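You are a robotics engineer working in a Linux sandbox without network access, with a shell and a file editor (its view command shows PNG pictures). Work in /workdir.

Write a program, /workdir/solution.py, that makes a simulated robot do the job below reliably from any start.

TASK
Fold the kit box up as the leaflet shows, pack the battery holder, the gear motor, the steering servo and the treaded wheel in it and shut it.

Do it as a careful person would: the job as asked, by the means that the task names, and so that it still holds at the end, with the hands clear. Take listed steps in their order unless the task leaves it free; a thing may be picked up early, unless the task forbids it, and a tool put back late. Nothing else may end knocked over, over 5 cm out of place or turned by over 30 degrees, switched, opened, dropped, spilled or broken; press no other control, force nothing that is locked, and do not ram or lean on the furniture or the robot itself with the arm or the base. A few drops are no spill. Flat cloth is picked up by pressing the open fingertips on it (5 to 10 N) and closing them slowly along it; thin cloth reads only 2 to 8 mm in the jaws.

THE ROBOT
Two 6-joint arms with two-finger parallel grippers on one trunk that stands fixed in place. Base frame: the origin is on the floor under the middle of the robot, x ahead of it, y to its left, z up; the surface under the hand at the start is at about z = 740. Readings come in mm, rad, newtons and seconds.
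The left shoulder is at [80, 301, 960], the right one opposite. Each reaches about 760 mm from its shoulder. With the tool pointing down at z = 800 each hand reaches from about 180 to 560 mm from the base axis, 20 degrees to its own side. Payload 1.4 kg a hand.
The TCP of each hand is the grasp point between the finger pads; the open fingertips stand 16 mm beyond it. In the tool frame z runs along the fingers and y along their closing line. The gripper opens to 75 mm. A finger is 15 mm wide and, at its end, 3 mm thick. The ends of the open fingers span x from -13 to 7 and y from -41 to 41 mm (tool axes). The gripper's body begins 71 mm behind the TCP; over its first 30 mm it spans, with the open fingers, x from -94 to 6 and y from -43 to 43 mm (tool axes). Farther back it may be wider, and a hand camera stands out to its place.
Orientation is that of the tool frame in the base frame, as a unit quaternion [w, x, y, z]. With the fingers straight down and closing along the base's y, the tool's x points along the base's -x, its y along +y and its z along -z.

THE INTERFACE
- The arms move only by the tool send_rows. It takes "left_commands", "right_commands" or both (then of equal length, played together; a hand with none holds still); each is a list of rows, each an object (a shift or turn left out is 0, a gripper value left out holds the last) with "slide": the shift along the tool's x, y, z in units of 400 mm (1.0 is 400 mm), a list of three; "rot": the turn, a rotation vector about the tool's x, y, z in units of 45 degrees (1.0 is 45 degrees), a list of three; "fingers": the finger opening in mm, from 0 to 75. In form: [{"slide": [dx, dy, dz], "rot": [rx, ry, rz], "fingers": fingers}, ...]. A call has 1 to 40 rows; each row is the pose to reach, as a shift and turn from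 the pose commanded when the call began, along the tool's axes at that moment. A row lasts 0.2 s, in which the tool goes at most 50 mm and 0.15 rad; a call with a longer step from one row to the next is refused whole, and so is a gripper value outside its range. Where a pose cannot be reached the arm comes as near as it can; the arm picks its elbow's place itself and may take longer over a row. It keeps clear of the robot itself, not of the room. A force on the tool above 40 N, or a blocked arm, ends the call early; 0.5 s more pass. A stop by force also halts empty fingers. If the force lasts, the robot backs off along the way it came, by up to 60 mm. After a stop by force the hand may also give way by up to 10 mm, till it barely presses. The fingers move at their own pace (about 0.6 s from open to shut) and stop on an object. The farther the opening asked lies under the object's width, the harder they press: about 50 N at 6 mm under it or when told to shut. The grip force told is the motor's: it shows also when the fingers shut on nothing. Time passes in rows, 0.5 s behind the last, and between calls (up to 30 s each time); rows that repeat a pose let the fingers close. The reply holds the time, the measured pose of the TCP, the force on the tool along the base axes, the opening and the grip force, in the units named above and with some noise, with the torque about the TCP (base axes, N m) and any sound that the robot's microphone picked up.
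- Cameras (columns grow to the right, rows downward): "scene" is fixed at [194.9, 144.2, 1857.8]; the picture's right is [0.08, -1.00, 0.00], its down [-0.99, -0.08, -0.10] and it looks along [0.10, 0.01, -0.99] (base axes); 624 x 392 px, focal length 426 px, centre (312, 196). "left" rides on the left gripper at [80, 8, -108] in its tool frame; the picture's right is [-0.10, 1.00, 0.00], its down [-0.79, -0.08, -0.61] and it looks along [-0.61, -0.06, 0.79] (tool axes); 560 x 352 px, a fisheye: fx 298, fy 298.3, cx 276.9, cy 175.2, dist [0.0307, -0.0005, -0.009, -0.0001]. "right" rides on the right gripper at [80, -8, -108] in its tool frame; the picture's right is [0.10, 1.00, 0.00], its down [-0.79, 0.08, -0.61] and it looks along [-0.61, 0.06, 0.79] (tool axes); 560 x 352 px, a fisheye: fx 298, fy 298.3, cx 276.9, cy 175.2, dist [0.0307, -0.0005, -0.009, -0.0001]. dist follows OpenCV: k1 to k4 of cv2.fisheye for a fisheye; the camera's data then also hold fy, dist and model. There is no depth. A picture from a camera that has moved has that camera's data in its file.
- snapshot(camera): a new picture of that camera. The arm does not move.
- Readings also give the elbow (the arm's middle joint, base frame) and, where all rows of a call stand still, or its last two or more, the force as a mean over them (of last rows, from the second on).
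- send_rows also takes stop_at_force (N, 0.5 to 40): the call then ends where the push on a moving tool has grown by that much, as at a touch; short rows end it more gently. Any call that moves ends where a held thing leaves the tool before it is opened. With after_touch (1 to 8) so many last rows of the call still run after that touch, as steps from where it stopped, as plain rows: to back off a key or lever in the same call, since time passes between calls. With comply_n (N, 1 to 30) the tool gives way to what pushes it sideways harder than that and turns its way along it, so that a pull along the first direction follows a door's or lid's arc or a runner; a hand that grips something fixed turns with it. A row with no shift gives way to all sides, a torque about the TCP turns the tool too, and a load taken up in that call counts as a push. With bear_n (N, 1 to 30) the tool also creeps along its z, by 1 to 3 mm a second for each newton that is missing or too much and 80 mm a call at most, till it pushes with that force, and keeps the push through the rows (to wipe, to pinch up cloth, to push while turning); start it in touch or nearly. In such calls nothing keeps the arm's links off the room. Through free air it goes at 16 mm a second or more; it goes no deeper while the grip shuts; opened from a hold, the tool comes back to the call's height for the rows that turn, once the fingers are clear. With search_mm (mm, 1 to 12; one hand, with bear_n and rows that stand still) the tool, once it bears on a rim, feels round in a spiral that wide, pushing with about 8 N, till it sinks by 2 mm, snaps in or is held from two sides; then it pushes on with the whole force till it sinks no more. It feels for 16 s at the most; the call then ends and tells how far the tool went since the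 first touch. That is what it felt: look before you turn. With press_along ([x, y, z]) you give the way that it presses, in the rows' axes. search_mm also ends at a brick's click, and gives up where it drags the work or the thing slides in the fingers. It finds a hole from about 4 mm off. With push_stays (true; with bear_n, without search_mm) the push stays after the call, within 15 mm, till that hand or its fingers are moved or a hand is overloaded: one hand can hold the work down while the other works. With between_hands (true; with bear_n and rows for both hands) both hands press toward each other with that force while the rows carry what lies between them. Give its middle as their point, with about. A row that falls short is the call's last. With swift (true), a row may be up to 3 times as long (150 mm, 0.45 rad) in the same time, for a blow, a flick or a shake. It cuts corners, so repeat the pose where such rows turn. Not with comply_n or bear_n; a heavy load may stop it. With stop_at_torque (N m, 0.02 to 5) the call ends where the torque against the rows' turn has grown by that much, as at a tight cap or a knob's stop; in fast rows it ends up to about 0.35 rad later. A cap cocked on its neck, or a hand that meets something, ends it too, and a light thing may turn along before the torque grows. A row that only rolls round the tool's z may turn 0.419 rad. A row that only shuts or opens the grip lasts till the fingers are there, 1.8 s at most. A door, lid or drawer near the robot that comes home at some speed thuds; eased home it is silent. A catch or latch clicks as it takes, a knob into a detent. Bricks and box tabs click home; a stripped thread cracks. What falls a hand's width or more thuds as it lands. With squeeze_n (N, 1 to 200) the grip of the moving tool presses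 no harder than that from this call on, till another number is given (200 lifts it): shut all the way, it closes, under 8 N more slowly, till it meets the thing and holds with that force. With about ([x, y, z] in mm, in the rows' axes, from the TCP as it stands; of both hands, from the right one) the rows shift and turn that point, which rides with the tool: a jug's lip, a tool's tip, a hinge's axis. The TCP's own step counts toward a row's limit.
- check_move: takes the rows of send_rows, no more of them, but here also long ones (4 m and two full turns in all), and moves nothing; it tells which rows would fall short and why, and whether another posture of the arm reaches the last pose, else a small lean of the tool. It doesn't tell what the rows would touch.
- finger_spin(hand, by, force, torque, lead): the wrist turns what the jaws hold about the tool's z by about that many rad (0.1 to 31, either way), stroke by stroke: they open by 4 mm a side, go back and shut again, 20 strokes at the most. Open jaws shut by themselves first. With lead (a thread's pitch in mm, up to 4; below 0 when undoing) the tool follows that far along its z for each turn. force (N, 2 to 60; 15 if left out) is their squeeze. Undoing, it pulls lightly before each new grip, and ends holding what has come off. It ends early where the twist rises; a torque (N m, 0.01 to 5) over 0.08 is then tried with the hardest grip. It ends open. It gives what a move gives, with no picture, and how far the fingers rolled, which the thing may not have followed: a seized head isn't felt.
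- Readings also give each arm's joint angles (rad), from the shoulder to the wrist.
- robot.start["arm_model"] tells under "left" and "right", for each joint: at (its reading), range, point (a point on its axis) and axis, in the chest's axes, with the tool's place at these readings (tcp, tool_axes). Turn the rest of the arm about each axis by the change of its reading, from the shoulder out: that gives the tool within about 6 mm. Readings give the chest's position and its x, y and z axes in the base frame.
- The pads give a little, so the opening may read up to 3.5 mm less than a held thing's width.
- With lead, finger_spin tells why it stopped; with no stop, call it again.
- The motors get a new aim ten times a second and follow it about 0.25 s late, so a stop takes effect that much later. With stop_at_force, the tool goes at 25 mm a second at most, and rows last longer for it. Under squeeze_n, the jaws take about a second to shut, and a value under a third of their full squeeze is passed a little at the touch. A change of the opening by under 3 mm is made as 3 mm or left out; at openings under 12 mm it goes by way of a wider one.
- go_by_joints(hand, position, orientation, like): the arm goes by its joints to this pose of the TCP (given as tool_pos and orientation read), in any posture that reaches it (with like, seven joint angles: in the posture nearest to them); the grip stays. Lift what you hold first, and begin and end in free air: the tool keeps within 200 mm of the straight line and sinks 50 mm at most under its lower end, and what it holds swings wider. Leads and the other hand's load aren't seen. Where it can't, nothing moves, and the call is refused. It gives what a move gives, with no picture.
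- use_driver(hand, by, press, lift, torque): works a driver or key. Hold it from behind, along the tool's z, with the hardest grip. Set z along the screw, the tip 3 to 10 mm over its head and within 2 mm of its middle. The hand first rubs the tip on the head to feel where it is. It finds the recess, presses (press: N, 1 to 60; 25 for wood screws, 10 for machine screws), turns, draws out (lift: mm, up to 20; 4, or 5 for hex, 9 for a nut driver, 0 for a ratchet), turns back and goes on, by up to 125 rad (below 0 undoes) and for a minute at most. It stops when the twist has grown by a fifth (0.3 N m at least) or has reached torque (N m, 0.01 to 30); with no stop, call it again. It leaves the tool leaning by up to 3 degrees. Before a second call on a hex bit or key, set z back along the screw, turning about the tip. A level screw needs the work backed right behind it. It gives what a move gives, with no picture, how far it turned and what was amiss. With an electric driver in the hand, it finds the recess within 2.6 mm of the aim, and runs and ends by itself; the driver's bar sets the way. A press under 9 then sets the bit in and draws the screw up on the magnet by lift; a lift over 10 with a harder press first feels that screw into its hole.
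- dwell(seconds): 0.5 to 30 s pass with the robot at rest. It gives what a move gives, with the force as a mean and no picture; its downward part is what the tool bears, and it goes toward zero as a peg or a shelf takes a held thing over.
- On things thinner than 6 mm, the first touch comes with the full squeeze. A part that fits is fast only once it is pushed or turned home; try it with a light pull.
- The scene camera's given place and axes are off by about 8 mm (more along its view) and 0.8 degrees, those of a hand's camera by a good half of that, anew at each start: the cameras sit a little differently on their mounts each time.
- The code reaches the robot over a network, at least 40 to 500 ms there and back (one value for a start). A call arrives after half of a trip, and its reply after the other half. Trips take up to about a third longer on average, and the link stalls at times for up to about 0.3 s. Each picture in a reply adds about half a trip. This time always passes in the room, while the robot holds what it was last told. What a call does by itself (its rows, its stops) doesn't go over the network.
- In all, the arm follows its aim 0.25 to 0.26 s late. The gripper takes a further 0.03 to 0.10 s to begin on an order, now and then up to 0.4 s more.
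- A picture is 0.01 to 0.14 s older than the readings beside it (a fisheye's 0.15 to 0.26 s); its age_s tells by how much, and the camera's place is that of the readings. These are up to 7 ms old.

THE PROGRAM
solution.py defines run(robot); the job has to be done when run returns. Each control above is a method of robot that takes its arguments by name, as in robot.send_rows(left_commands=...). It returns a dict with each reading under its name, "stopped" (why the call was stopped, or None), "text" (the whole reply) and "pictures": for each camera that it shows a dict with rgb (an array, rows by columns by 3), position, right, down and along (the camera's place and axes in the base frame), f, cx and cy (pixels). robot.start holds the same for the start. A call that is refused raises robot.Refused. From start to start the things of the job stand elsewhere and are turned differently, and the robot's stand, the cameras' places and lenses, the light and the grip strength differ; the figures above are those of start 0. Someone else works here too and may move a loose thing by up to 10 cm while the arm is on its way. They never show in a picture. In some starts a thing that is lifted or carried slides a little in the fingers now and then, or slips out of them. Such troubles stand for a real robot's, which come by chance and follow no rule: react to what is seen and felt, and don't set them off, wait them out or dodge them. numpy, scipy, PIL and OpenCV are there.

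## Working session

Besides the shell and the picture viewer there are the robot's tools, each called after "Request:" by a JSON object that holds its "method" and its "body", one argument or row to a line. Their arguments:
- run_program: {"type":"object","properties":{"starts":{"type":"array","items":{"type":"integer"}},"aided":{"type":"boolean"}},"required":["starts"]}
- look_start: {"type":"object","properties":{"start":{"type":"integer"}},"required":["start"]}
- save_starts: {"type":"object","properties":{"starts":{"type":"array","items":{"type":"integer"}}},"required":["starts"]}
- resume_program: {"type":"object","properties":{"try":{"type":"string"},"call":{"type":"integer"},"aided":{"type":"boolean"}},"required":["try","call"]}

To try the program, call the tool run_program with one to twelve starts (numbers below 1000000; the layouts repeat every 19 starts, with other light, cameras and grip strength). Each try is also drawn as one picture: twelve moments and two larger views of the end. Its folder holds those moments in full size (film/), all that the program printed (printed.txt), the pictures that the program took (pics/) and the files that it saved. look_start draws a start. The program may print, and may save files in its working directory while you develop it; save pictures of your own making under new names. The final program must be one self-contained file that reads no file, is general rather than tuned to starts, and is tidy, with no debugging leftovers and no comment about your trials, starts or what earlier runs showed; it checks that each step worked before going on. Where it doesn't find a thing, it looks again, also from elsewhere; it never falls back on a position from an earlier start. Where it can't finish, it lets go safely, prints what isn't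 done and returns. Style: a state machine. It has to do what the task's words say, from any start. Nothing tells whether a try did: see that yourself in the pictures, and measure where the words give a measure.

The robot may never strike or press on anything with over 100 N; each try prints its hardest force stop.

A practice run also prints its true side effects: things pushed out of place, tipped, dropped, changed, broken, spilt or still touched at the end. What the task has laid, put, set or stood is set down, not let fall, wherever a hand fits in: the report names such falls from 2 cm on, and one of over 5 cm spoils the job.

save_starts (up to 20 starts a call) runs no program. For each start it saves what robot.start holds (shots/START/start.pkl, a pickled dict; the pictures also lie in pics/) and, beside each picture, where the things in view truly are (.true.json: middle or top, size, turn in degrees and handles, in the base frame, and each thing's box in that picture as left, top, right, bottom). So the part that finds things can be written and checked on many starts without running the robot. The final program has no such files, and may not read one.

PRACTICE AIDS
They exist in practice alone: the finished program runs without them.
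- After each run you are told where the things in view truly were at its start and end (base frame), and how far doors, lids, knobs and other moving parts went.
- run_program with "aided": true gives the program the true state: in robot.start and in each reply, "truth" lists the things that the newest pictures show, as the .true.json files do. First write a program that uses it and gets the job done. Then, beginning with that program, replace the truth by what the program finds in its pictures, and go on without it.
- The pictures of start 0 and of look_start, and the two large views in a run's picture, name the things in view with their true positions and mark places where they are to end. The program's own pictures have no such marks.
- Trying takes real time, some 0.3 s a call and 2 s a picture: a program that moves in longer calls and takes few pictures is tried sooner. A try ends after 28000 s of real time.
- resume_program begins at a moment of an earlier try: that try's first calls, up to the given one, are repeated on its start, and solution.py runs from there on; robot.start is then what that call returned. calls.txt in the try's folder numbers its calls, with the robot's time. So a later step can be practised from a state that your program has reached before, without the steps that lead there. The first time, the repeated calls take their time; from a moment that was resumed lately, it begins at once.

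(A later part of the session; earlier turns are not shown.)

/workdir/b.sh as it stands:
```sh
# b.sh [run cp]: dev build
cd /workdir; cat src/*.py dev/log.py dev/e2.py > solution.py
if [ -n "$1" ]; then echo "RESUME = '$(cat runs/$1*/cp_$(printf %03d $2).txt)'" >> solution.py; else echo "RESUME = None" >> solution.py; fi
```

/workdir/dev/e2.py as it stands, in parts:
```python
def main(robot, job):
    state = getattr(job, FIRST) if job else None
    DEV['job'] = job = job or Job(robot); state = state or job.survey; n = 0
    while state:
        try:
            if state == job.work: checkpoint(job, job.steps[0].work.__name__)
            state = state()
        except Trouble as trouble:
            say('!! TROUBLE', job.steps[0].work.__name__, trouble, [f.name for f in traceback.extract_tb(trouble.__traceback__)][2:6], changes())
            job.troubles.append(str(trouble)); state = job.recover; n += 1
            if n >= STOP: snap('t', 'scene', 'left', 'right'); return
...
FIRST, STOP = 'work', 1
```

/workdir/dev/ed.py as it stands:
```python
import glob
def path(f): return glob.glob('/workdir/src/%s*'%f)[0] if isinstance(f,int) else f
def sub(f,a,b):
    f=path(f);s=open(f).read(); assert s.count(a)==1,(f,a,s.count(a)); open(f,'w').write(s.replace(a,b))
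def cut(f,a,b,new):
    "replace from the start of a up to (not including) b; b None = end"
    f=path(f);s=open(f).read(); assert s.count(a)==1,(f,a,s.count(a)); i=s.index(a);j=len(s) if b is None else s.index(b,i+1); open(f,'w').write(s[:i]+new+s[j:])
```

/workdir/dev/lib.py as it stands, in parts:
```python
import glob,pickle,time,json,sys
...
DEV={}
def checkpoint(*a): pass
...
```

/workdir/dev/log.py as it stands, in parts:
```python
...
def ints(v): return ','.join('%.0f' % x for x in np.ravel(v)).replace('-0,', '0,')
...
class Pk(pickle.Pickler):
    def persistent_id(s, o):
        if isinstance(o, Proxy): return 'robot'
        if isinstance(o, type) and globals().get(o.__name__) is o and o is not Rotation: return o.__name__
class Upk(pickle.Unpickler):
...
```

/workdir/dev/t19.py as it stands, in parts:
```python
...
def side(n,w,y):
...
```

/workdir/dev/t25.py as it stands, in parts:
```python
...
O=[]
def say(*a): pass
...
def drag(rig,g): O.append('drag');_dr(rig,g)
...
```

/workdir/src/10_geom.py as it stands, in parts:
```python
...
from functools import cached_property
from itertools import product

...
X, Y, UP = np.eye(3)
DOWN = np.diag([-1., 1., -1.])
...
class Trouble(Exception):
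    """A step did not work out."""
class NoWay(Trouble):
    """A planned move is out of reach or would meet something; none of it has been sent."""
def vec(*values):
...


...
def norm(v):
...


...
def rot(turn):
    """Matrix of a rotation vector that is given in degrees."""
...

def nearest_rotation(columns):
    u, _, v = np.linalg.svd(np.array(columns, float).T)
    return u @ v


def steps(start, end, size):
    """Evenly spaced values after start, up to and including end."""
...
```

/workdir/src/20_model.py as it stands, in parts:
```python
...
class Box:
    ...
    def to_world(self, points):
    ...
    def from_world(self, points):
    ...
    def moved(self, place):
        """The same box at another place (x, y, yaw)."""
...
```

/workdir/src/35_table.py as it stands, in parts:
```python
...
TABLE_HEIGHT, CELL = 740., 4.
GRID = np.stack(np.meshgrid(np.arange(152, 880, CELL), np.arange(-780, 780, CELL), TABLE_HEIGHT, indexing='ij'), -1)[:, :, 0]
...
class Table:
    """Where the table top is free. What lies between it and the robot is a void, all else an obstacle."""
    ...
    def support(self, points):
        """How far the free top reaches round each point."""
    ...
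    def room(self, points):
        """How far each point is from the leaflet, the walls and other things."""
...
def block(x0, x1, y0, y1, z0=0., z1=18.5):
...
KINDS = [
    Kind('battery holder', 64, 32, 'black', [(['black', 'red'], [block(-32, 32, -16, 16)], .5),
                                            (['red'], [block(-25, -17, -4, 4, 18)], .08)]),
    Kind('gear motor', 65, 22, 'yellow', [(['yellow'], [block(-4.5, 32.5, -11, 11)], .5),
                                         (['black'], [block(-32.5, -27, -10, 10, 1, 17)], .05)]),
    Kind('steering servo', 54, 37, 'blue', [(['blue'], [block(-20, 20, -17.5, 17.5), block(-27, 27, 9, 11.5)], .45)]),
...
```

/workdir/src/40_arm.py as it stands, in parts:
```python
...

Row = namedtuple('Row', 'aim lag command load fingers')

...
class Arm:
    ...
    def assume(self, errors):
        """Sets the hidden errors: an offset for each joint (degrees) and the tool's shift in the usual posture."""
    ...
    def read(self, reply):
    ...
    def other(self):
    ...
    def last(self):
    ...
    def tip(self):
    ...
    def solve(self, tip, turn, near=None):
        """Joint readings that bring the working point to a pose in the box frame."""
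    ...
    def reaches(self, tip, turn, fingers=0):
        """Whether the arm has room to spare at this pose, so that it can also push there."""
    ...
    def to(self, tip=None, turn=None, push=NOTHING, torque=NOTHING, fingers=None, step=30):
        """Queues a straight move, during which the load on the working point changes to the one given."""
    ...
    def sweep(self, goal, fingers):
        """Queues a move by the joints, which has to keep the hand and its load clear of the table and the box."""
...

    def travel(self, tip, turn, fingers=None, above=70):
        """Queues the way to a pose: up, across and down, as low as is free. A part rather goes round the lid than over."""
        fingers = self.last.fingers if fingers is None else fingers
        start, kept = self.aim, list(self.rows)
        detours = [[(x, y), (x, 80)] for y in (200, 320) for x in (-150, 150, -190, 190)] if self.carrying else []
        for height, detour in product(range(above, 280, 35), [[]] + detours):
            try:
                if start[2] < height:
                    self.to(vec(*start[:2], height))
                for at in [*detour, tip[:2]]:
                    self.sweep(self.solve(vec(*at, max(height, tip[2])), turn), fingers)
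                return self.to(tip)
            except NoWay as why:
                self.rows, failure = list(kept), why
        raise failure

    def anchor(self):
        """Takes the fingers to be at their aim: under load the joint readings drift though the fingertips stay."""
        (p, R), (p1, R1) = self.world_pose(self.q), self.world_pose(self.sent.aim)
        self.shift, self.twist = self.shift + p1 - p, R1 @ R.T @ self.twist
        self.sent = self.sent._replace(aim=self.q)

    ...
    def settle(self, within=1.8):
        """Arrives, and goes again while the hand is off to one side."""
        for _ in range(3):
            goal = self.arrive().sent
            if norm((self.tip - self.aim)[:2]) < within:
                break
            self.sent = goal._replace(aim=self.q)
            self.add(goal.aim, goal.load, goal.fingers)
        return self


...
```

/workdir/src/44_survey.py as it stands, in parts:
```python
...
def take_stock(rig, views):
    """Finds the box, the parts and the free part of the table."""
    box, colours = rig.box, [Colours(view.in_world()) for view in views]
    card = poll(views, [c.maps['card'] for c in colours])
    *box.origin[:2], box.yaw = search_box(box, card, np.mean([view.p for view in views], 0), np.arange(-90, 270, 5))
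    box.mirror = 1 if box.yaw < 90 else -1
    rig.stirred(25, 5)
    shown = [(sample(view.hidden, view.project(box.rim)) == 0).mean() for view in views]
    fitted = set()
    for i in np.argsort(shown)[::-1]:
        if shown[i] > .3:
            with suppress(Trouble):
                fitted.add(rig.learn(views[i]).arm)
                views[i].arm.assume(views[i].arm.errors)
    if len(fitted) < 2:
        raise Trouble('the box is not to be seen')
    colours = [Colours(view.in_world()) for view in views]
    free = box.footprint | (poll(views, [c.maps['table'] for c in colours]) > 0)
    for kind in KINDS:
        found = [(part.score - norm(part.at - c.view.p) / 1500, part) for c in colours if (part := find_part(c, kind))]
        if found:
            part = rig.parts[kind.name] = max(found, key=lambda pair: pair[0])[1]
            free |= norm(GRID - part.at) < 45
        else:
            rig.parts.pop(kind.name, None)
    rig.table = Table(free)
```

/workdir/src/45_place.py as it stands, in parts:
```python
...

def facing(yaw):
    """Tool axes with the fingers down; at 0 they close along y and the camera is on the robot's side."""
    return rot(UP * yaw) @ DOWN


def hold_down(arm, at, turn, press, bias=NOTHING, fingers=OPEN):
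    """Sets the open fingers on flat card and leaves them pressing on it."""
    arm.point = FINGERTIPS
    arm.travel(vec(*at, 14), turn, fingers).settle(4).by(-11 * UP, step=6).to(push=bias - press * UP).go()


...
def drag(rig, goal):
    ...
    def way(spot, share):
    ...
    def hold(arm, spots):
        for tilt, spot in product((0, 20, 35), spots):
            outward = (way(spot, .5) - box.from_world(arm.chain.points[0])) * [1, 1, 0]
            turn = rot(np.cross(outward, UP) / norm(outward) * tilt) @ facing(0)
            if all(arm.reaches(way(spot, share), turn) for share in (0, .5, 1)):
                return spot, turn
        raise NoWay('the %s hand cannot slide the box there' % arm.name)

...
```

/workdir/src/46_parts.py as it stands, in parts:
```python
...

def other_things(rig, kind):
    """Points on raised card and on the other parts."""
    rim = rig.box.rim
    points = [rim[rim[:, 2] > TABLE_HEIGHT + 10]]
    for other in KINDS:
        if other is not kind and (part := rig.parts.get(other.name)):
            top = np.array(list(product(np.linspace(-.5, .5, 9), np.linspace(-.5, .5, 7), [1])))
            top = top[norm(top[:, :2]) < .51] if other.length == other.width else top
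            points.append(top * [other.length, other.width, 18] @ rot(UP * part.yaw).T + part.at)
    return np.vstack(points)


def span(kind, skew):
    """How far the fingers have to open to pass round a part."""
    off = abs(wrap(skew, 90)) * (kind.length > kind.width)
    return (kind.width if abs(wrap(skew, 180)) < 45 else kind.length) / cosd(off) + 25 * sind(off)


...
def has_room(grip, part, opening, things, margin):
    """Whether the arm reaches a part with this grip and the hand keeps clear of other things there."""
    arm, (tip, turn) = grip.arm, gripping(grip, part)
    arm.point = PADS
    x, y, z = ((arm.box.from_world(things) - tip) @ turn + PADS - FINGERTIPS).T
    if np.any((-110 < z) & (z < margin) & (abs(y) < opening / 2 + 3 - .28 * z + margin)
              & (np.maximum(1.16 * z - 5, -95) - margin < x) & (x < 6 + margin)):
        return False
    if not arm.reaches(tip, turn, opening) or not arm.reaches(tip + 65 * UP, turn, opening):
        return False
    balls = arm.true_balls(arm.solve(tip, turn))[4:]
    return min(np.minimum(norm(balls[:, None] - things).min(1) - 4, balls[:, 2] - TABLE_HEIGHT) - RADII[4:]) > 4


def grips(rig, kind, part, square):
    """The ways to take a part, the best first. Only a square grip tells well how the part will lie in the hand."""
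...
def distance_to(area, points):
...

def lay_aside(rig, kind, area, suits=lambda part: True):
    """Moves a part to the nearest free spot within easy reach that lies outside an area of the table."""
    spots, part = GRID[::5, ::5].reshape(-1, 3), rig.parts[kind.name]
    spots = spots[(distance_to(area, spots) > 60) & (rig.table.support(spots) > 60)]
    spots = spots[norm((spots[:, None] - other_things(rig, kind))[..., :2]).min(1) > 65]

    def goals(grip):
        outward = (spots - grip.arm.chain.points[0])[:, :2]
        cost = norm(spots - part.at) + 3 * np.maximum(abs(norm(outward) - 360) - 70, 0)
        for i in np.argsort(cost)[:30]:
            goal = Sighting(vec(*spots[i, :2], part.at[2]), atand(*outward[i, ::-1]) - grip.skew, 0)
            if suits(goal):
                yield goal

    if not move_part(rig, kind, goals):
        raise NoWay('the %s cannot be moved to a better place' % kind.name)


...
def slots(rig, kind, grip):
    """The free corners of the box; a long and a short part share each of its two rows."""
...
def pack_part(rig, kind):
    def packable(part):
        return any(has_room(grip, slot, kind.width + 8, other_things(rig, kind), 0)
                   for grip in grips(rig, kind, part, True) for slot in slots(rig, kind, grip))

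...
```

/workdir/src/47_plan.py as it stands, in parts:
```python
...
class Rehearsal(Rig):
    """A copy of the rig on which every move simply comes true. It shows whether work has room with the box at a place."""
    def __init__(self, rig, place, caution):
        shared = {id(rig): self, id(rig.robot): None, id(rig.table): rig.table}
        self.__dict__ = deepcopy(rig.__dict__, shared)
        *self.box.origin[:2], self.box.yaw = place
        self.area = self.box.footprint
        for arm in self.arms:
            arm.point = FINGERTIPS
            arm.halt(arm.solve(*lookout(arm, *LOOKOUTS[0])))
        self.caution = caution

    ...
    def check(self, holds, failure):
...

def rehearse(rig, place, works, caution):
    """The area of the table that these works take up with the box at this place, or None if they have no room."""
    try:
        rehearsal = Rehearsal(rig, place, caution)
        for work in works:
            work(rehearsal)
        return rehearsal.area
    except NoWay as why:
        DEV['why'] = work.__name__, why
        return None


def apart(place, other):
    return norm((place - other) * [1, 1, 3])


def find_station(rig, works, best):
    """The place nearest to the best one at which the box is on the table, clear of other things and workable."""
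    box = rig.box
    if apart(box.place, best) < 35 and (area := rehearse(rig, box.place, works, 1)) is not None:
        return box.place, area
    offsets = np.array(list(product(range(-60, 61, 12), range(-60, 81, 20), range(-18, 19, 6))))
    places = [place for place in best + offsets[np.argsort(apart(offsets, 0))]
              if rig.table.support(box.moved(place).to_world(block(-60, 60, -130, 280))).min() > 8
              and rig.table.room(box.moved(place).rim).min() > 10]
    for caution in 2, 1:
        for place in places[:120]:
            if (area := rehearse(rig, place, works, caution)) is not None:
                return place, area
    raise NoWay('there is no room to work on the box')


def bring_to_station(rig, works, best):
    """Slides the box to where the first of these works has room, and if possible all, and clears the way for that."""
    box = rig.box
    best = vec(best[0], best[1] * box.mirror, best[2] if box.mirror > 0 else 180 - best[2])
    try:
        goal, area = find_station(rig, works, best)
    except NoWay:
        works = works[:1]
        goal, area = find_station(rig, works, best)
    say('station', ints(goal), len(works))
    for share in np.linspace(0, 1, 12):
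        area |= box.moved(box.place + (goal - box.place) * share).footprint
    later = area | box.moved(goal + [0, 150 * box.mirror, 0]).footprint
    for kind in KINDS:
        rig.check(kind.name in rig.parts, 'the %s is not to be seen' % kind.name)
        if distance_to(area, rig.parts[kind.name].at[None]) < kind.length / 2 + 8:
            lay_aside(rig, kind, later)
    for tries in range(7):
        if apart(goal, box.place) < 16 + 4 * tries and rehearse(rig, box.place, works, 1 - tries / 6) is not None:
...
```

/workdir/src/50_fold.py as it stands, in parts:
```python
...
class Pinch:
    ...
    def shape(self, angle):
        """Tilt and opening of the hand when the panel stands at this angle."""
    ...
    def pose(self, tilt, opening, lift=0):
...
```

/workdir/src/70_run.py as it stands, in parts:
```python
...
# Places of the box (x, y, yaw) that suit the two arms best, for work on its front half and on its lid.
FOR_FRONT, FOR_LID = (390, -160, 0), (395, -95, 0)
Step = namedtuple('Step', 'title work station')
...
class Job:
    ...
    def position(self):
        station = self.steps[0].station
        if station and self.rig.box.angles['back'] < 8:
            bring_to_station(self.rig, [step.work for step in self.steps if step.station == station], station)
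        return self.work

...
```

```bash
cd /workdir && python3 - <<'E'
exec(open('dev/ed.py').read())
cut(40,"    def travel(","    def anchor(",'''    def over(self, tip, turn, height):
        """A place at a height over another, drawn in toward the shoulder as far as the arm's reach demands."""
        inward, rise = (self.box.from_world(self.chain.points[0]) - tip) * [1, 1, 0], max(0, height - tip[2])
        for slope in 0, .25, .5, .9:
            with suppress(NoWay):
                self.solve(place := tip + (UP + inward / norm(inward) * slope) * rise, turn)
                return place
        raise NoWay('the %s hand cannot rise there' % self.name)

    def travel(self, tip, turn, fingers=None, above=70):
        """Queues the way to a pose: up, across and down, as low as is free. A part rather goes round the lid than over."""
        fingers = self.last.fingers if fingers is None else fingers
        start, kept = self.pose(self.last.aim), list(self.rows)
        detours = [[(x, y), (x, 60)] for y in (200, 320) for x in (-150, -180)] if self.carrying else []
        for height, detour in product(range(above, 280, 35), [[]] + detours):
            try:
                if start[0][2] < height:
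                    self.to(self.over(*start, height))
                for at in detour:
                    self.sweep(self.solve(vec(*at, height), facing(-80)), fingers)
                self.sweep(self.solve(self.over(tip, turn, height), turn), fingers)
                return self.to(tip)
            except NoWay as why:
                DEV.setdefault('whys', []).append((height, detour[:1], str(why)))
                self.rows = list(kept)
        raise NoWay('the %s arm finds no way to a pose' % self.name)

''')
cut(45,"def facing(","def hold_down(","")
sub(10,"def nearest_rotation(",'''def facing(yaw):
    """Tool axes with the fingers down; at 0 they close along y and the camera is on the robot's side."""
    return rot(UP * yaw) @ DOWN


def nearest_rotation(''')
cut(47,"def rehearse(","def apart(",'''def rehearse(rig, place, works, caution):
    """The rig as it would be after these works with the box at this place, or None if they have no room."""
    with suppress(NoWay):
        rehearsal = Rehearsal(rig, place, caution)
        for work in works:
            work(rehearsal)
        return rehearsal


''')
sub(47,"""        *self.box.origin[:2], self.box.yaw = place
        self.area = self.box.footprint
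""","""        self.area = np.max([rig.box.moved(at).footprint for at in np.linspace(rig.box.place, place, 12)], 0)
        *self.box.origin[:2], self.box.yaw = place
""")
cut(47,"def find_station(",None,'''def find_station(rig, works, best):
    """Rehearses as many of the works as have room together, with the box as near to the best place as may be."""
    box = rig.box
    best = vec(best[0], best[1] * box.mirror, best[2] if box.mirror > 0 else 180 - best[2])
    offsets = np.array(list(product(range(-60, 61, 12), range(-60, 81, 20), range(-18, 19, 6))))
    places = [place for place in best + offsets[np.argsort(apart(offsets, 0))]
              if rig.table.support(box.moved(place).to_world(block(-60, 60, -130, 280))).min() > 8
              and rig.table.room(box.moved(place).rim).min() > 10]
    trials = [(box.place, 1)] * bool(apart(box.place, best) < 35) + [(at, c) for c in (2, 1) for at in places[:70]]
    for chosen, (place, caution) in product((works, works[:1]), trials):
        if rehearsal := rehearse(rig, place, chosen, caution):
            return rehearsal, chosen
    raise NoWay('there is no room to work on the box')


def bring_to_station(rig, coming):
    """Clears the parts out of the way of the coming steps and slides the box to where the next ones have room."""
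    box, plans = rig.box, []
    for station, group in groupby((step for step in coming if step.station), lambda step: step.station):
        plans.append(find_station(plans[-1][0] if plans else rig, [step.work for step in group], station))
    area, goal, works = np.max([rehearsal.area for rehearsal, _ in plans], 0), plans[0][0].box.place, plans[0][1]
    say('station', ints(goal), len(works))
    for kind in KINDS:
        rig.check(kind.name in rig.parts, 'the %s is not to be seen' % kind.name)
        if distance_to(area, top_of(kind, rig.parts[kind.name])).min() < 8:
            lay_aside(rig, kind, area)
    for tries in range(7):
        if apart(goal, box.place) < 16 + 4 * tries and rehearse(rig, box.place, works, 1 - tries / 6):
            return
        drag(rig, box.place + (goal - box.place) * min(1, 190 / (apart(goal, box.place) + 1)))
    raise Trouble('the box does not slide to its place')


''')
cut(46,"def other_things(","def span(",'''def top_of(kind, part):
    top = np.array(list(product(np.linspace(-.5, .5, 9), np.linspace(-.5, .5, 7), [1])))
    top = top[norm(top[:, :2]) < .51] if kind.length == kind.width else top
    return top * [kind.length, kind.width, 18] @ rot(UP * part.yaw).T + part.at


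def other_things(rig, kind):
    """Points on raised card and on the other parts."""
    rim = rig.box.rim
    tops = [top_of(other, rig.parts[other.name]) for other in KINDS if other is not kind and other.name in rig.parts]
    return np.vstack([rim[rim[:, 2] > TABLE_HEIGHT + 10], *tops])


''')
sub(46,"3 * np.maximum(abs(norm(outward) - 360) - 70, 0)","3 * np.maximum([abs(norm(outward) - 345) - 105, abs(spots[:, 1]) - 400], 0).sum(0)")
sub('dev/t25.py',"[1:7]))","[1:7]));O.append(DEV['whys'][-30:][:5])")
E
export OMP_NUM_THREADS=1 OPENBLAS_NUM_THREADS=1; timeout 550 python3 dev/t25.py
```

```text
multiprocessing.pool.RemoteTraceback: 
"""
Traceback (most recent call last):
  File "/workdir/dev/t25.py", line 26, in one
    works=[s.work for s in STEPS if s.station==st];bring_to_station(rig,works,st);O.append('|')
                                                   ~~~~~~~~~~~~~~~~^^^^^^^^^^^^^^
TypeError: bring_to_station() takes 2 positional arguments but 3 were given
"""

The above exception was the direct cause of the following exception:

Traceback (most recent call last):
  File "/workdir/dev/t25.py", line 35, in <module>
    for o in P.imap(one,[f for f in sorted(glob.glob('/workdir/runs/080*/stock.pkl')) if not sys.argv[1:] or f.split('start')[1][:2] in sys.argv]): print(*o,flush=True)
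             ~~~~~~^^^^^^^^^^^^^^^^^^^^^^^^^^^^^^^^^^^^^^^^^^^^^^^^^^^^^^^^^^^^^^^^^^^^^^^^^^^^^^^^^^^^^^^^^^^^^^^^^^^^^^^^^^^^^^^^^^^^^^^^^^^^^^^
TypeError: bring_to_station() takes 2 positional arguments but 3 were given
```

```bash
cd /workdir && python3 - <<'E'
exec(open('dev/ed.py').read())
sub(10,"import product","import groupby, product")
cut(70,"        station = self.steps[0].station","        return self.work","""        if self.steps[0].station and self.rig.box.angles['back'] < 8:
            bring_to_station(self.rig, self.steps)
""")
sub('dev/t25.py',"bring_to_station(rig,works,st)","bring_to_station(rig,STEPS[4*(st==FOR_LID):])")
E
export OMP_NUM_THREADS=1 OPENBLAS_NUM_THREADS=1; timeout 550 python3 dev/t25.py 2>&1 | cut -c1-600 | tail -12
```

```text
2 servo l0/0 >432,420 h41; wheel r-60/0 >292,-400 h43; drag | drag | holder r0/12 >34,-34 h82; motor l0/12 >34,43 h91; servo l0/12 >-39,36 h91; wheel r-90/12 >-41,-25 h80; 19s
3 motor l0/0 >512,260 h43; servo l0/0 >292,340 h42; drag | drag | holder r0/12 >34,-34 h77; motor l0/12 >33,43 h170; servo l0/0 >332,340 h42; servo l0/12 >-39,36 h98; wheel r-90/22 >-41,-25 h88; 20s
5 servo l0/0 >292,400 h47; drag | drag | holder r0/12 >34,38 h93; motor l0/12 >33,-39 h77; servo l0/0 >332,400 h42; servo l0/12 >-39,-31 h77; wheel r45/22 >-41,29 h150; 19s
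8 drag | drag | holder r0/22 >34,-34 h84; motor l0/12 >34,43 h149; servo l0/12 >-39,36 h212; wheel r-30/12 >-41,-25 h79; 19s
10 wheel r-75/0 >492,-400 h46; drag !!the left arm finds no way to a pose ['bring_to_station', 'drag', 'drag', 'travel'] [(105, [], 'the left hand would brush the box'), (77, [], 'the left hand would brush the box'), (77, [(-150, 200)], 'the left hand would brush the box'), (77, [(-180, 200)], 'the left hand would brush the box'), (77, [(-150, 320)], 'the left hand would brush the box')] 6s
12 motor l0/0 >332,340 h42; servo l0/0 >432,420 h42; drag | drag | holder r0/12 >34,-34 h77; motor l0/12 >34,43 h91; servo l0/12 >-39,36 h91; wheel r-15/12 >-41,-25 h79; 20s
15 holder r0/0 >492,-400 h47; motor l0/0 >352,360 h42; drag | drag | holder r0/12 >34,-34 h77; motor l0/12 >34,43 h91; servo l0/45 >492,220 h191; servo l0/12 >-39,36 h132; wheel r-30/40 >512,-320 h46; wheel r-30/12 >-41,-25 h80; 20s
17 holder r0/0 >492,-400 h42; motor l0/0 >472,440 h42; !!the right arm finds no way to a pose ['bring_to_station', 'lay_aside', 'move_part', 'pick_up', 'travel'] [(112, [(-150, 320)], 'the left hand would brush the box'), (112, [(-180, 320)], 'the left hand would brush the box'), (147, [], 'the left hand would brush the box'), (147, [(-150, 200)], 'the left hand would brush the box'), (147, [(-180, 200)], 'the left hand would brush the box')] 9s
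18 motor l0/0 >312,400 h45; wheel r30/0 >492,-400 h48; drag !!the right arm finds no way to a pose ['bring_to_station', 'drag', 'drag', 'travel'] [(77, [(-180, 200)], 'the left hand would brush the box'), (77, [(-150, 320)], 'the left hand would brush the box'), (77, [(-180, 320)], 'the left hand would brush the box'), (112, [], 'the left hand would brush the box'), (112, [(-150, 200)], 'the left hand would brush the box')] 7s
```

```bash
cd /workdir && python3 - <<'E'
exec(open('dev/ed.py').read())
sub(40,"        detours = [[(x, y), (x, 60)] for y in (200, 320) for x in (-150, -180)] if self.carrying else []\n","        detours = [ROUND_THE_LID[first:] for first in (2, 1, 0) if self.carrying]\n")
sub(40,"Row = namedtuple","ROUND_THE_LID = [(110, 360), (-110, 360), (-160, 220), (-160, 60)]\n\nRow = namedtuple")
sub(46,"            if suits(goal):","            if any(suits(goal, square) for square in grips(rig, kind, goal, True)):")
sub(46,"suits=lambda part: True","suits=lambda part, grip: True")
cut(46,"    def packable(","    for _ in range(3):","""    def packable(part, grip):
        return any(has_room(grip, slot, kind.width + 8, other_things(rig, kind), 0) for slot in slots(rig, kind, grip))

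""")
sub(46,"suits(goal, square) for","suits(square) for");sub(46,"lambda part, grip: True","lambda grip: True");sub(46,"packable(part, grip)","packable(grip)")
sub(46,"    if not arm.reaches(tip, turn, opening) or not arm.reaches(tip + 65 * UP, turn, opening):","    if not all(arm.reaches(at, turn, opening) for at in (tip, tip + 65 * UP)):")
sub(47,"""        if distance_to(area, top_of(kind, rig.parts[kind.name])).min() < 8:""","""        part = rig.parts[kind.name]
        if distance_to(area, top_of(kind, part)).min() < 8 or not any(grips(rig, kind, part, True)):""")
sub('dev/t25.py',"DEV['whys'][-30:][:5]","DEV['whys'][-6:]")
E
export OMP_NUM_THREADS=1 OPENBLAS_NUM_THREADS=1; timeout 550 python3 dev/t25.py 2>&1 | cut -c1-500 | tail -12
```

```text
2 servo l0/0 >432,420 h41; wheel r-60/0 >292,-400 h43; drag | drag | holder r0/12 >34,-34 h82; motor l0/12 >34,43 h118; servo l0/12 >-39,36 h118; wheel r-90/12 >-41,-25 h80; 20s
3 motor l0/0 >512,260 h43; servo l0/0 >332,380 h43; drag | drag | holder r0/12 >34,-34 h77; motor l0/12 >33,43 h131; servo l0/12 >-39,36 h119; wheel r-90/22 >-41,-25 h88; 20s
5 servo l0/0 >312,440 h45; drag | drag | holder r0/12 >34,38 h118; motor l0/12 >33,-39 h77; servo l0/12 >-39,-31 h78; wheel r45/22 >-41,29 h137; 19s
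8 drag | drag | holder r0/22 >34,-34 h84; motor l0/12 >34,43 h136; servo l0/12 >-39,36 h142; wheel r-30/12 >-41,-25 h79; 18s
10 holder r-15/45 >492,-400 h76; wheel r-75/0 >352,-480 h42; drag !!the left arm finds no way to a pose ['bring_to_station', 'drag', 'drag', 'travel'] [(70, [], 'the left hand cannot rise there'), (105, [], 'a pose is out of reach'), (140, [], 'a pose is out of reach'), (175, [], 'a pose is out of reach'), (210, [], 'a pose is out of reach'), (245, [], 'a pose is out of reach')] 6s
12 motor l0/0 >332,340 h42; servo l0/0 >432,420 h42; drag | drag | holder r0/12 >34,-34 h77; motor l0/12 >34,43 h118; servo l0/12 >-39,36 h118; wheel r-15/12 >-41,-25 h79; 18s
15 holder r0/0 >492,-400 h47; motor l0/0 >352,360 h42; servo l0/45 >552,240 h76; wheel r-30/40 >572,-340 h44; drag | drag | holder r0/12 >34,-34 h77; motor l0/12 >34,43 h118; servo l0/12 >-39,36 h134; wheel r-30/12 >-41,-25 h86; 18s
17 holder r0/0 >492,-400 h42; motor l0/0 >472,440 h42; servo l30/0 >312,440 h46; !!the right arm finds no way to a pose ['bring_to_station', 'lay_aside', 'move_part', 'pick_up', 'travel'] [(70, [], 'the right hand cannot rise there'), (105, [], 'a pose is out of reach'), (140, [], 'a pose is out of reach'), (175, [], 'a pose is out of reach'), (210, [], 'a pose is out of reach'), (245, [], 'a pose is out of reach')] 9s
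18 holder r0/45 >492,-400 h80; motor l0/0 >312,400 h45; servo l-30/32 >432,440 h44; wheel r30/0 >312,-440 h42; drag !!the right arm finds no way to a pose ['bring_to_station', 'drag', 'drag', 'travel'] [(70, [], 'the right hand cannot rise there'), (105, [], 'a pose is out of reach'), (140, [], 'a pose is out of reach'), (175, [], 'a pose is out of reach'), (210, [], 'a pose is out of reach'), (245, [], 'a pose is out of reach')] 7s
```

```bash
cd /workdir && python3 - <<'E'
exec(open('dev/ed.py').read())
sub(40,"[(110, 360), (-110, 360), (-160, 220), (-160, 60)]","[(60, 400), (-150, 330), (-160, 200), (-160, 60)]")
sub(46,"for at in (tip, tip + 65 * UP))","for at in (tip, tip + 65 * UP, tip + 35 * UP - 50 * turn[:, 2]))")
sub(45,"arm.reaches(way(spot, share), turn) for share in (0, .5, 1))","arm.reaches(way(spot, share) + UP * z, turn) for share, z in product((0, .5, 1.1), (0, 75)))")
E
export OMP_NUM_THREADS=1 OPENBLAS_NUM_THREADS=1; timeout 550 python3 dev/t25.py 2>&1 | cut -c1-500 | tail -12
```

```text
2 servo l0/0 >432,420 h41; wheel r-60/0 >292,-400 h43; drag | drag | holder r0/12 >34,-34 h82; motor l0/12 >34,43 h116; servo l0/12 >-39,36 h121; wheel r-90/12 >-41,-25 h80; 18s
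3 motor l0/0 >512,260 h43; servo l0/0 >332,380 h43; drag | drag | holder r0/12 >34,-34 h77; motor l0/12 >33,43 h135; servo l0/12 >-39,36 h81; wheel r-90/22 >-41,-25 h88; 19s
5 servo l0/0 >312,440 h45; drag | drag | holder r0/12 >34,38 h117; motor l0/12 >33,-39 h77; servo l0/12 >-39,-31 h78; wheel r45/22 >-41,29 h143; 19s
8 drag | drag | holder r0/22 >34,-34 h84; motor l0/12 >34,43 h143; servo l0/12 >-39,36 h126; wheel r-30/12 >-41,-25 h79; 19s
10 holder r-15/45 >492,-400 h76; wheel r-75/0 >352,-480 h42; drag drag | drag | holder r0/12 >34,-34 h77; motor l0/12 >34,43 h117; servo l0/22 >-39,36 h141; wheel r-75/12 >-41,-25 h77; 18s
12 motor l0/0 >332,340 h42; servo l0/0 >432,420 h42; drag | drag | holder r0/12 >34,-34 h77; motor l0/12 >34,43 h116; servo l0/12 >-39,36 h121; wheel r-15/12 >-41,-25 h79; 18s
15 holder r0/0 >492,-400 h47; motor l0/0 >352,360 h42; servo l0/45 >552,240 h76; wheel r-30/40 >572,-340 h44; drag | drag | holder r0/12 >34,-34 h77; motor l0/12 >34,43 h116; servo l0/12 >-39,36 h140; wheel r-30/12 >-41,-25 h86; 17s
17 holder r0/0 >492,-400 h42; motor l0/0 >472,440 h42; servo l30/0 >312,440 h46; wheel r-45/0 >292,-400 h52; drag drag | drag | holder r0/12 >34,-34 h77; motor l0/12 >34,43 h129; servo l0/12 >-39,36 h116; wheel r-75/12 >-41,-25 h78; 23s
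18 holder r0/45 >492,-400 h80; motor l0/0 >312,400 h45; servo l-30/32 >432,440 h44; wheel r30/0 >312,-440 h42; drag drag | drag | holder r0/12 >34,-34 h77; motor l0/12 >34,43 h116; servo l0/12 >-39,36 h122; wheel r30/12 >-41,-25 h77; 19s
```

```bash
cd /workdir && sh b.sh
```

```text
(no output)
```

Request:
{"method": "run_program", "body": {
  "starts": [22,27],
  "aided": true
}}

```text
start 22: the program ran to its end; ended at 170 s after 79 calls; force stops 0; side effects: none; picture: runs/081_start22/film.png
truly, at the start (base frame, mm): kit box middle [357.0, -132.0, 741.0], turned -9.0 degrees; battery holder middle [438.0, -417.0, 749.0], turned 53.0 degrees; kit box inside top [357.0, -130.0, 743.0], turned -9.0 degrees; gear motor middle [441.0, 262.0, 749.0], turned -70.0 degrees; steering servo middle [284.0, 199.0, 749.0], turned -140.0 degrees; treaded wheel middle [612.0, -343.0, 749.0], turned 178.0 degrees; kit box inner wall middle [332.0, -290.0, 741.0], turned to 0.0 degrees (shut 90.0, open 0.0); kit box left back ear middle [265.0, -11.0, 741.0], turned to 0.0 degrees (shut 90.0, open 0.0); kit box wall top middle [336.0, -263.0, 741.0], turned to -0.0 degrees (shut 90.0, open 0.0); kit box left lid wing middle [291.0, 91.0, 741.0], turned to 0.0 degrees (shut 90.0, open 0.0); kit box front wall middle [340.0, -236.0, 741.0], turned to -0.0 degrees (shut 90.0, open 0.0); kit box back wall middle [374.0, -27.0, 741.0], turned to -0.0 degrees (shut 90.0, open 0.0); kit box lid middle [390.0, 72.0, 741.0], turned to 0.0 degrees (shut 90.0, open 0.0); kit box left front ear middle [231.0, -220.0, 741.0], turned to -0.0 degrees (shut 90.0, open 0.0); kit box right front ear middle [449.0, -255.0, 741.0], turned to -0.0 degrees (shut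 90.0, open 0.0); kit box left side middle [248.0, -114.0, 741.0], turned to 0.0 degrees (shut 90.0, open 0.0)
truly, at the end (base frame, mm): kit box middle [384.0, -149.0, 742.0], turned -3.0 degrees; battery holder middle [438.0, -417.0, 749.0], turned 53.0 degrees; kit box inside top [384.0, -147.0, 743.0], turned -3.0 degrees; gear motor middle [509.0, 268.0, 749.0], turned -5.0 degrees; steering servo middle [332.0, 387.0, 749.0], turned -162.0 degrees; treaded wheel middle [612.0, -343.0, 749.0], turned 178.0 degrees; kit box lid flap middle [399.0, 153.0, 742.0], turned to 0.1 degrees (shut 90.0, open 0.0); kit box lid middle [394.0, 57.0, 741.0], turned to 0.0 degrees (shut 90.0, open 0.0); kit box front wall middle [379.0, -255.0, 742.0], turned to 0.0 degrees (shut 90.0, open 0.0); kit box wall top middle [378.0, -282.0, 742.0], turned to -0.0 degrees (shut 90.0, open 0.0); kit box left lid wing middle [294.0, 65.0, 742.0], turned to 0.1 degrees (shut 90.0, open 0.0); kit box left side middle [274.0, -144.0, 742.0], turned to 0.0 degrees (shut 90.0, open 0.0); kit box left front ear middle [269.0, -251.0, 742.0], turned to 0.0 degrees (shut 90.0, open 0.0); kit box right lid wing middle [494.0, 55.0, 742.0], turned to 0.0 degrees (shut 90.0, open 0.0); kit box inner wall middle [377.0, -309.0, 742.0], turned to -0.0 degrees (shut 90.0, open 0.0); kit box right side middle [495.0, -154.0, 742.0], turned to 0.0 degrees (shut 90.0, open 0.0)
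truly, parts that move: kit box inner wall turns from 90 (shut) to 0 (open) degrees: 0 at the start, 0 to 0 on the way, -0 at the end; kit box left back ear turns from 90 (shut) to 0 (open) degrees: 0 at the start, 0 to 0 on the way, 0 at the end; kit box wall top turns from 90 (shut) to 0 (open) degrees: -0 at the start, -0 to -0 on the way, -0 at the end; kit box left lid wing turns from 90 (shut) to 0 (open) degrees: 0 at the start, 0 to 0.1 on the way, 0.1 at the end; kit box front wall turns from 90 (shut) to 0 (open) degrees: -0 at the start, -0 to -0 on the way, 0 at the end; kit box back wall turns from 90 (shut) to 0 (open) degrees: -0 at the start, -0 to -0 on the way, -0 at the end; kit box lid turns from 90 (shut) to 0 (open) degrees: 0 at the start, 0 to 0 on the way, 0 at the end; kit box left front ear turns from 90 (shut) to 0 (open) degrees: -0 at the start, -0 to -0 on the way, 0 at the end

start 27: the program ran to its end; ended at 91 s after 53 calls; force stops 0; side effects: none; picture: runs/081_start27/film.png
truly, at the start (base frame, mm): kit box middle [416.0, -180.0, 741.0], turned -10.0 degrees; battery holder middle [605.0, -352.0, 749.0], turned -123.0 degrees; kit box inside top [416.0, -178.0, 743.0], turned -10.0 degrees; gear motor middle [567.0, 303.0, 749.0], turned 147.0 degrees; steering servo middle [572.0, 213.0, 749.0], turned 2.0 degrees; treaded wheel middle [482.0, -431.0, 749.0], turned 70.0 degrees; kit box inner wall middle [389.0, -338.0, 741.0], turned to 0.0 degrees (shut 90.0, open 0.0); kit box wall top middle [394.0, -311.0, 741.0], turned to -0.0 degrees (shut 90.0, open 0.0); kit box left front ear middle [289.0, -268.0, 741.0], turned to -0.0 degrees (shut 90.0, open 0.0); kit box front wall middle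 [398.0, -284.0, 741.0], turned to -0.0 degrees (shut 90.0, open 0.0); kit box lid flap middle [466.0, 118.0, 741.0], turned to 0.0 degrees (shut 90.0, open 0.0); kit box right front ear middle [507.0, -304.0, 741.0], turned to -0.0 degrees (shut 90.0, open 0.0); kit box left lid wing middle [351.0, 43.0, 741.0], turned to 0.0 degrees (shut 90.0, open 0.0)
truly, at the end (base frame, mm): kit box middle [390.0, -158.0, 742.0], turned -3.0 degrees; battery holder middle [605.0, -352.0, 749.0], turned -123.0 degrees; kit box inside top [390.0, -157.0, 743.0], turned -3.0 degrees; gear motor middle [567.0, 303.0, 749.0], turned 147.0 degrees; steering servo middle [572.0, 213.0, 749.0], turned 2.0 degrees; treaded wheel middle [482.0, -431.0, 749.0], turned 70.0 degrees; kit box lid flap middle [403.0, 143.0, 742.0], turned to 0.0 degrees (shut 90.0, open 0.0); kit box lid middle [399.0, 48.0, 741.0], turned to 0.0 degrees (shut 90.0, open 0.0); kit box front wall middle [385.0, -264.0, 742.0], turned to 0.0 degrees (shut 90.0, open 0.0); kit box left side middle [279.0, -154.0, 742.0], turned to 0.0 degrees (shut 90.0, open 0.0); kit box left lid wing middle [298.0, 55.0, 742.0], turned to 0.0 degrees (shut 90.0, open 0.0); kit box wall top middle [384.0, -292.0, 742.0], turned to -0.0 degrees (shut 90.0, open 0.0); kit box left front ear middle [274.0, -261.0, 742.0], turned to 0.0 degrees (shut 90.0, open 0.0); kit box inner wall middle [382.0, -318.0, 742.0], turned to -0.0 degrees (shut 90.0, open 0.0); kit box right lid wing middle [499.0, 46.0, 742.0], turned to 0.0 degrees (shut 90.0, open 0.0); kit box right side middle [500.0, -163.0, 742.0], turned to 0.0 degrees (shut 90.0, open 0.0)
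truly, parts that move: kit box inner wall turns from 90 (shut) to 0 (open) degrees: 0 at the start, 0 to 0 on the way, -0 at the end; kit box wall top turns from 90 (shut) to 0 (open) degrees: -0 at the start, -0 to -0 on the way, -0 at the end; kit box left front ear turns from 90 (shut) to 0 (open) degrees: -0 at the start, -0 to -0 on the way, 0 at the end; kit box front wall turns from 90 (shut) to 0 (open) degrees: -0 at the start, -0 to -0 on the way, 0 at the end; kit box lid flap turns from 90 (shut) to 0 (open) degrees: 0 at the start, 0 to 0 on the way, 0 at the end; kit box right front ear turns from 90 (shut) to 0 (open) degrees: -0 at the start, -0 to -0 on the way, -0 at the end; kit box left lid wing turns from 90 (shut) to 0 (open) degrees: 0 at the start, 0 to 0 on the way, 0 at the end; kit box lid turns from 90 (shut) to 0 (open) degrees: 0 at the start, 0 to 0 on the way, 0 at the end
```

```bash
cd /workdir; for d in runs/081*; do echo $d; grep -vE '^[#*]|take_stock' $d/out.txt | cut -c1-150; done
```

```text
runs/081_start22
station 390,-160,0 4
   part gear motor 441,252 moved -1,3,0 3 98 left (180, 0)
   part steering servo 279,191 moved 0,1,0 -0 66 left (180, 0)
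L39 l drag 107/1.00/3609 d-2,1,0 r0,0,0 boxerr-5,-9,-0
L41 r drag 252/1.00/2983 d-1,-4,1 r0,0,-0 boxerr-4,-8,-0
L44 r drag 233/1.00/4057 d17,-5,-1 r0,0,4 boxerr-3,-9,-0
L46 l drag 103/1.00/3149 d0,-1,-0 r0,0,-0 boxerr-2,-9,-0
L48 r drag 246/1.00/2999 d2,-2,-0 r0,0,-0 boxerr-3,-8,-0
L51 r drag 236/1.00/3157 d14,-6,-1 r0,0,4 boxerr-3,-9,0
L53 l drag 108/1.00/3789 d1,-1,0 r0,0,-0 boxerr-3,-8,0
L55 r drag 250/1.00/2937 d0,-2,-0 r0,0,0 boxerr-3,-8,0
L58 r drag 238/1.00/3167 d11,-5,-0 r0,0,3 boxerr-2,-9,-0
L60 l drag 108/1.00/3676 d2,-1,0 r0,0,-0 boxerr-3,-8,-0
L62 r drag 251/1.00/2970 d1,-2,-0 r0,0,-0 boxerr-3,-8,-0
L65 r drag 242/1.00/3062 d10,-4,-0 r0,0,3 boxerr-2,-8,-0
L67 l drag 107/1.00/3448 d1,-1,0 r0,0,-0 boxerr-2,-8,0
L69 r drag 250/1.00/2992 d1,-2,0 r0,0,-0 boxerr-3,-7,-0
L72 r drag 246/1.00/3034 d10,-4,-0 r0,0,3 boxerr-2,-9,-0
L74 l drag 106/0.99/3544 d2,-1,0 r0,0,-0 boxerr-2,-8,0
L76 r drag 248/1.00/2995 d1,-2,0 r0,0,-0 boxerr-3,-7,0
L79 r drag 242/1.00/3054 d10,-4,-0 r0,0,3 boxerr-2,-8,-0
Traceback (most recent call last):
_pickle.PicklingError: Can't pickle <function fold_sides at 0x7fea0d0568e0>: import of module '<run_path>' failed

runs/081_start27
station 390,-160,0 4
L20 l drag 106/1.00/1625 d-1,4,-1 r0,0,-0 boxerr-3,-3,0
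L22 r drag 242/1.00/2358 d-2,-3,0 r0,0,-0 boxerr-2,-2,1
L25 r drag 230/1.00/1734 d2,-4,-0 r0,0,4 boxerr-2,0,0
L27 l drag 104/1.00/1209 d-3,2,1 r0,0,0 boxerr-1,-1,-0
L29 r drag 240/1.00/1672 d0,1,1 r0,0,0 boxerr-1,-1,-0
L32 r drag 247/1.00/1812 d2,-1,-0 r0,0,4 boxerr-1,-2,1
L34 l drag 104/0.99/1162 d-1,0,1 r0,0,0 boxerr0,-2,0
L36 r drag 243/1.00/1719 d1,-1,0 r0,0,-0 boxerr0,-2,0
L39 r drag 246/1.00/1752 d2,0,-0 r0,0,3 boxerr-1,-2,-0
L41 l drag 103/0.99/1071 d0,0,1 r0,0,-0 boxerr-1,-2,-0
L43 r drag 241/1.00/1703 d1,-2,-0 r0,0,-0 boxerr-1,-2,-0
L46 r drag 246/1.00/1722 d2,0,-0 r0,0,3 boxerr0,-2,0
L48 l drag 107/1.00/1060 d0,0,0 r0,0,0 boxerr0,-2,0
L50 r drag 236/1.00/1710 d0,0,-0 r0,0,0 boxerr0,-2,0
L53 r drag 249/1.00/1851 d3,-1,-0 r0,0,2 boxerr-1,-2,1
Traceback (most recent call last):
_pickle.PicklingError: Can't pickle <function fold_sides at 0x7fce7561e8e0>: import of module '<run_path>' failed
```

```bash
cd /workdir && grep -E '^[#*]' runs/081_start22/out.txt | sed -n '9,32p' | cut -c1-130; grep -E '^\*' runs/081_start27/out.txt | cut -c1-130
```

```text
#15 r park 310,-320,230 e1,-2,1 r0,0,-0 F-2,0,-1 o75 
#17 r park 250,-320,230 e0,0,1 r0,0,-0 F1,-1,2 o75 
#19 l pick_up 25,399,95 e1,0,1 r0,0,0 F3,1,-0 o75 
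#21 l pick_up 24,402,36 e0,-1,0 r0,0,-0 F-1,0,-0 o46 
#22 l pick_up 24,402,10 e-1,0,0 r0,0,-0 F0,1,-1 o46 
*23 l pick_up 24,402,10 e-3,0,-1 r0,1,0 F3,1,-1 o21/27 motor=439,262,750,-70,0
*24 l put_down 93,421,30 e0,0,-1 r0,0,-0 F0,-1,-0 o21/27 motor=510,268,770,-5,0
*25 l put_down 93,421,10 e-1,0,-1 r0,0,0 F-4,-1,-3 o21/27 motor=509,268,750,-5,0
#26 l put_down 93,421,10 e-2,0,-3 r0,0,0 F-2,0,-0 o46 
#27 l put_down 93,421,75 e-1,0,-4 r0,0,0 F-4,1,0 o46 
#28 l pick_up -125,314,95 e-1,1,-2 r0,0,-0 F-2,0,0 o75 
#30 l pick_up -126,315,36 e2,1,0 r0,0,0 F0,0,-2 o61 
#31 l pick_up -126,315,36 e0,0,-0 r0,0,0 F0,0,0 o61 
#32 l pick_up -126,315,10 e0,0,0 r0,0,0 F0,0,-0 o61 
*33 l pick_up -126,315,10 e-2,1,-2 r0,1,0 F0,0,-1 o38/27 servo=282,200,750,-139,0
*34 l put_down -105,510,30 e-1,0,1 r0,0,0 F-1,0,-0 o38/27 servo=335,387,772,-162,1
*35 l put_down -105,510,10 e-4,-1,-1 r0,1,0 F0,1,-0 o38/27 servo=332,387,750,-162,1
#36 l put_down -105,510,10 e-4,-1,-1 r0,1,-0 F0,0,-1 o62 
#37 l put_down -105,510,75 e1,1,-1 r0,0,-0 F0,-1,2 o62 
#38 l drag 0,260,73 e3,-1,0 r0,-1,-0 F-1,0,-1 o75 
#40 r drag -30,-35,73 e1,0,2 r0,0,0 F0,0,-0 o75 
#42 l drag 0,260,3 e0,1,3 r0,0,0 F1,0,-13 o0/42 
#42 r drag -30,-35,3 e1,0,6 r0,0,-0 F1,2,-16 o0/39 
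*43 l drag -2,234,73 e-1,1,-1 r1,0,-0 F1,-1,1 o75 box=379,-148,742,-4,0
*24 l drag -78,276,73 e-1,1,-0 r0,0,0 F0,0,1 o75 box=392,-159,742,-4,0
*45 l drag -22,261,73 e2,0,-1 r0,0,0 F-1,0,1 o75 box=390,-159,742,-3,0
```

```bash
cd /workdir && cat > dev/t26.py <<'E'
exec(open('/workdir/dev/lib.py').read())
from multiprocessing import Pool
lid=sys.argv[1]=='lid';st=FOR_LID if lid else FOR_FRONT
xs=(365,380,395,410,425);ys=range(-125,-34,15) if lid else range(-190,-99,15);yaws=(-4,2,8,14)
Rehearsal.play=lambda s:[setattr(a,k,v) for a in s.arms for k,v in(('sent',a.last),('q',a.last.aim),('opening',a.last.fingers),('rows',[]))]
def one(a):
    rig,T=pickle.load(open('/workdir/runs/080_start%s/stock.pkl'%sys.argv[2],'rb'));rig.table=Table(np.ones(GRID.shape[:2]))
    for m in rig.arms: m.assume(np.zeros(9))
    if lid: rig.box.angles.update(dict.fromkeys(('side-','side+','front ear-','front ear+','front','top','inner','back ear-','back ear+'),90.))
    r=Rehearsal(rig,vec(*a),2)
    for i,s in enumerate(STEPS):
        if s.station==st:
            try: s.work(r)
            except NoWay: return str(i)
    return '#'
if __name__=='__main__':
    print('yaws',yaws,'ys',*ys)
    with Pool(2) as P:
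        for x in xs: print(x,*[''.join(P.map(one,[(x,y,w) for y in ys])) for w in yaws])
E
python3 - <<'E'
exec(open('dev/ed.py').read())
cut(47,"    for tries in range(7):","    raise Trouble('the box does not slide","""    lag = vec(0, 0, 3)
    for tries in range(7):
        if apart(goal, box.place) < 18 + 4 * tries and rehearse(rig, box.place, works, 1 - tries / 6):
            return
        way = (goal - box.place) * min(1, 190 / (apart(goal, box.place) + 1))
        aim = box.place + way + np.clip(way, -lag, lag)
        drag(rig, aim)
        lag = np.minimum(abs(aim - box.place), [20, 20, 6])
""")
sub('dev/log.py',"isinstance(o, type) and","(isinstance(o, type) or type(o) is type(say)) and")
E
export OMP_NUM_THREADS=1 OPENBLAS_NUM_THREADS=1; python3 dev/t26.py front 27;python3 dev/t26.py lid 27
```

```text
yaws (-4, 2, 8, 14) ys -190 -175 -160 -145 -130 -115 -100
365 0000000 0000000 0000000 00000##
380 #333322 ####333 ######3 2222##3
395 ##33322 ####333 2###333 0222233
410 ##33322 ##33333 22#3330 0222220
425 3333200 3333000 2223000 0222000
yaws (-4, 2, 8, 14) ys -125 -110 -95 -80 -65 -50 -35
365 ####### ####### 4444444 4444444
380 ####### ####### ####### 4444444
395 #4##### ####### ####### 77#####
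410 44##4## ####### ####### 777####
425 44445## 4#4#### ####### 77777##
```

```bash
cd /workdir && sed -i 's/(390, -160, 0), (395, -95, 0)/(386, -170, 3), (392, -90, 3)/' src/70_run.py && sh b.sh; cat > r.sh <<'E'
# r.sh [pattern] [width]: filtered logs of all starts of the last run
cd /workdir; N=${RUN:-$(ls runs | tail -1 | cut -c1-3)}; for d in runs/$N*; do echo "$d"; grep -E "${1:-^!!|^==|station|Error|   !}" $d/out.txt | cut -c1-${2:-170}; done
E
```

```text
(no output)
```

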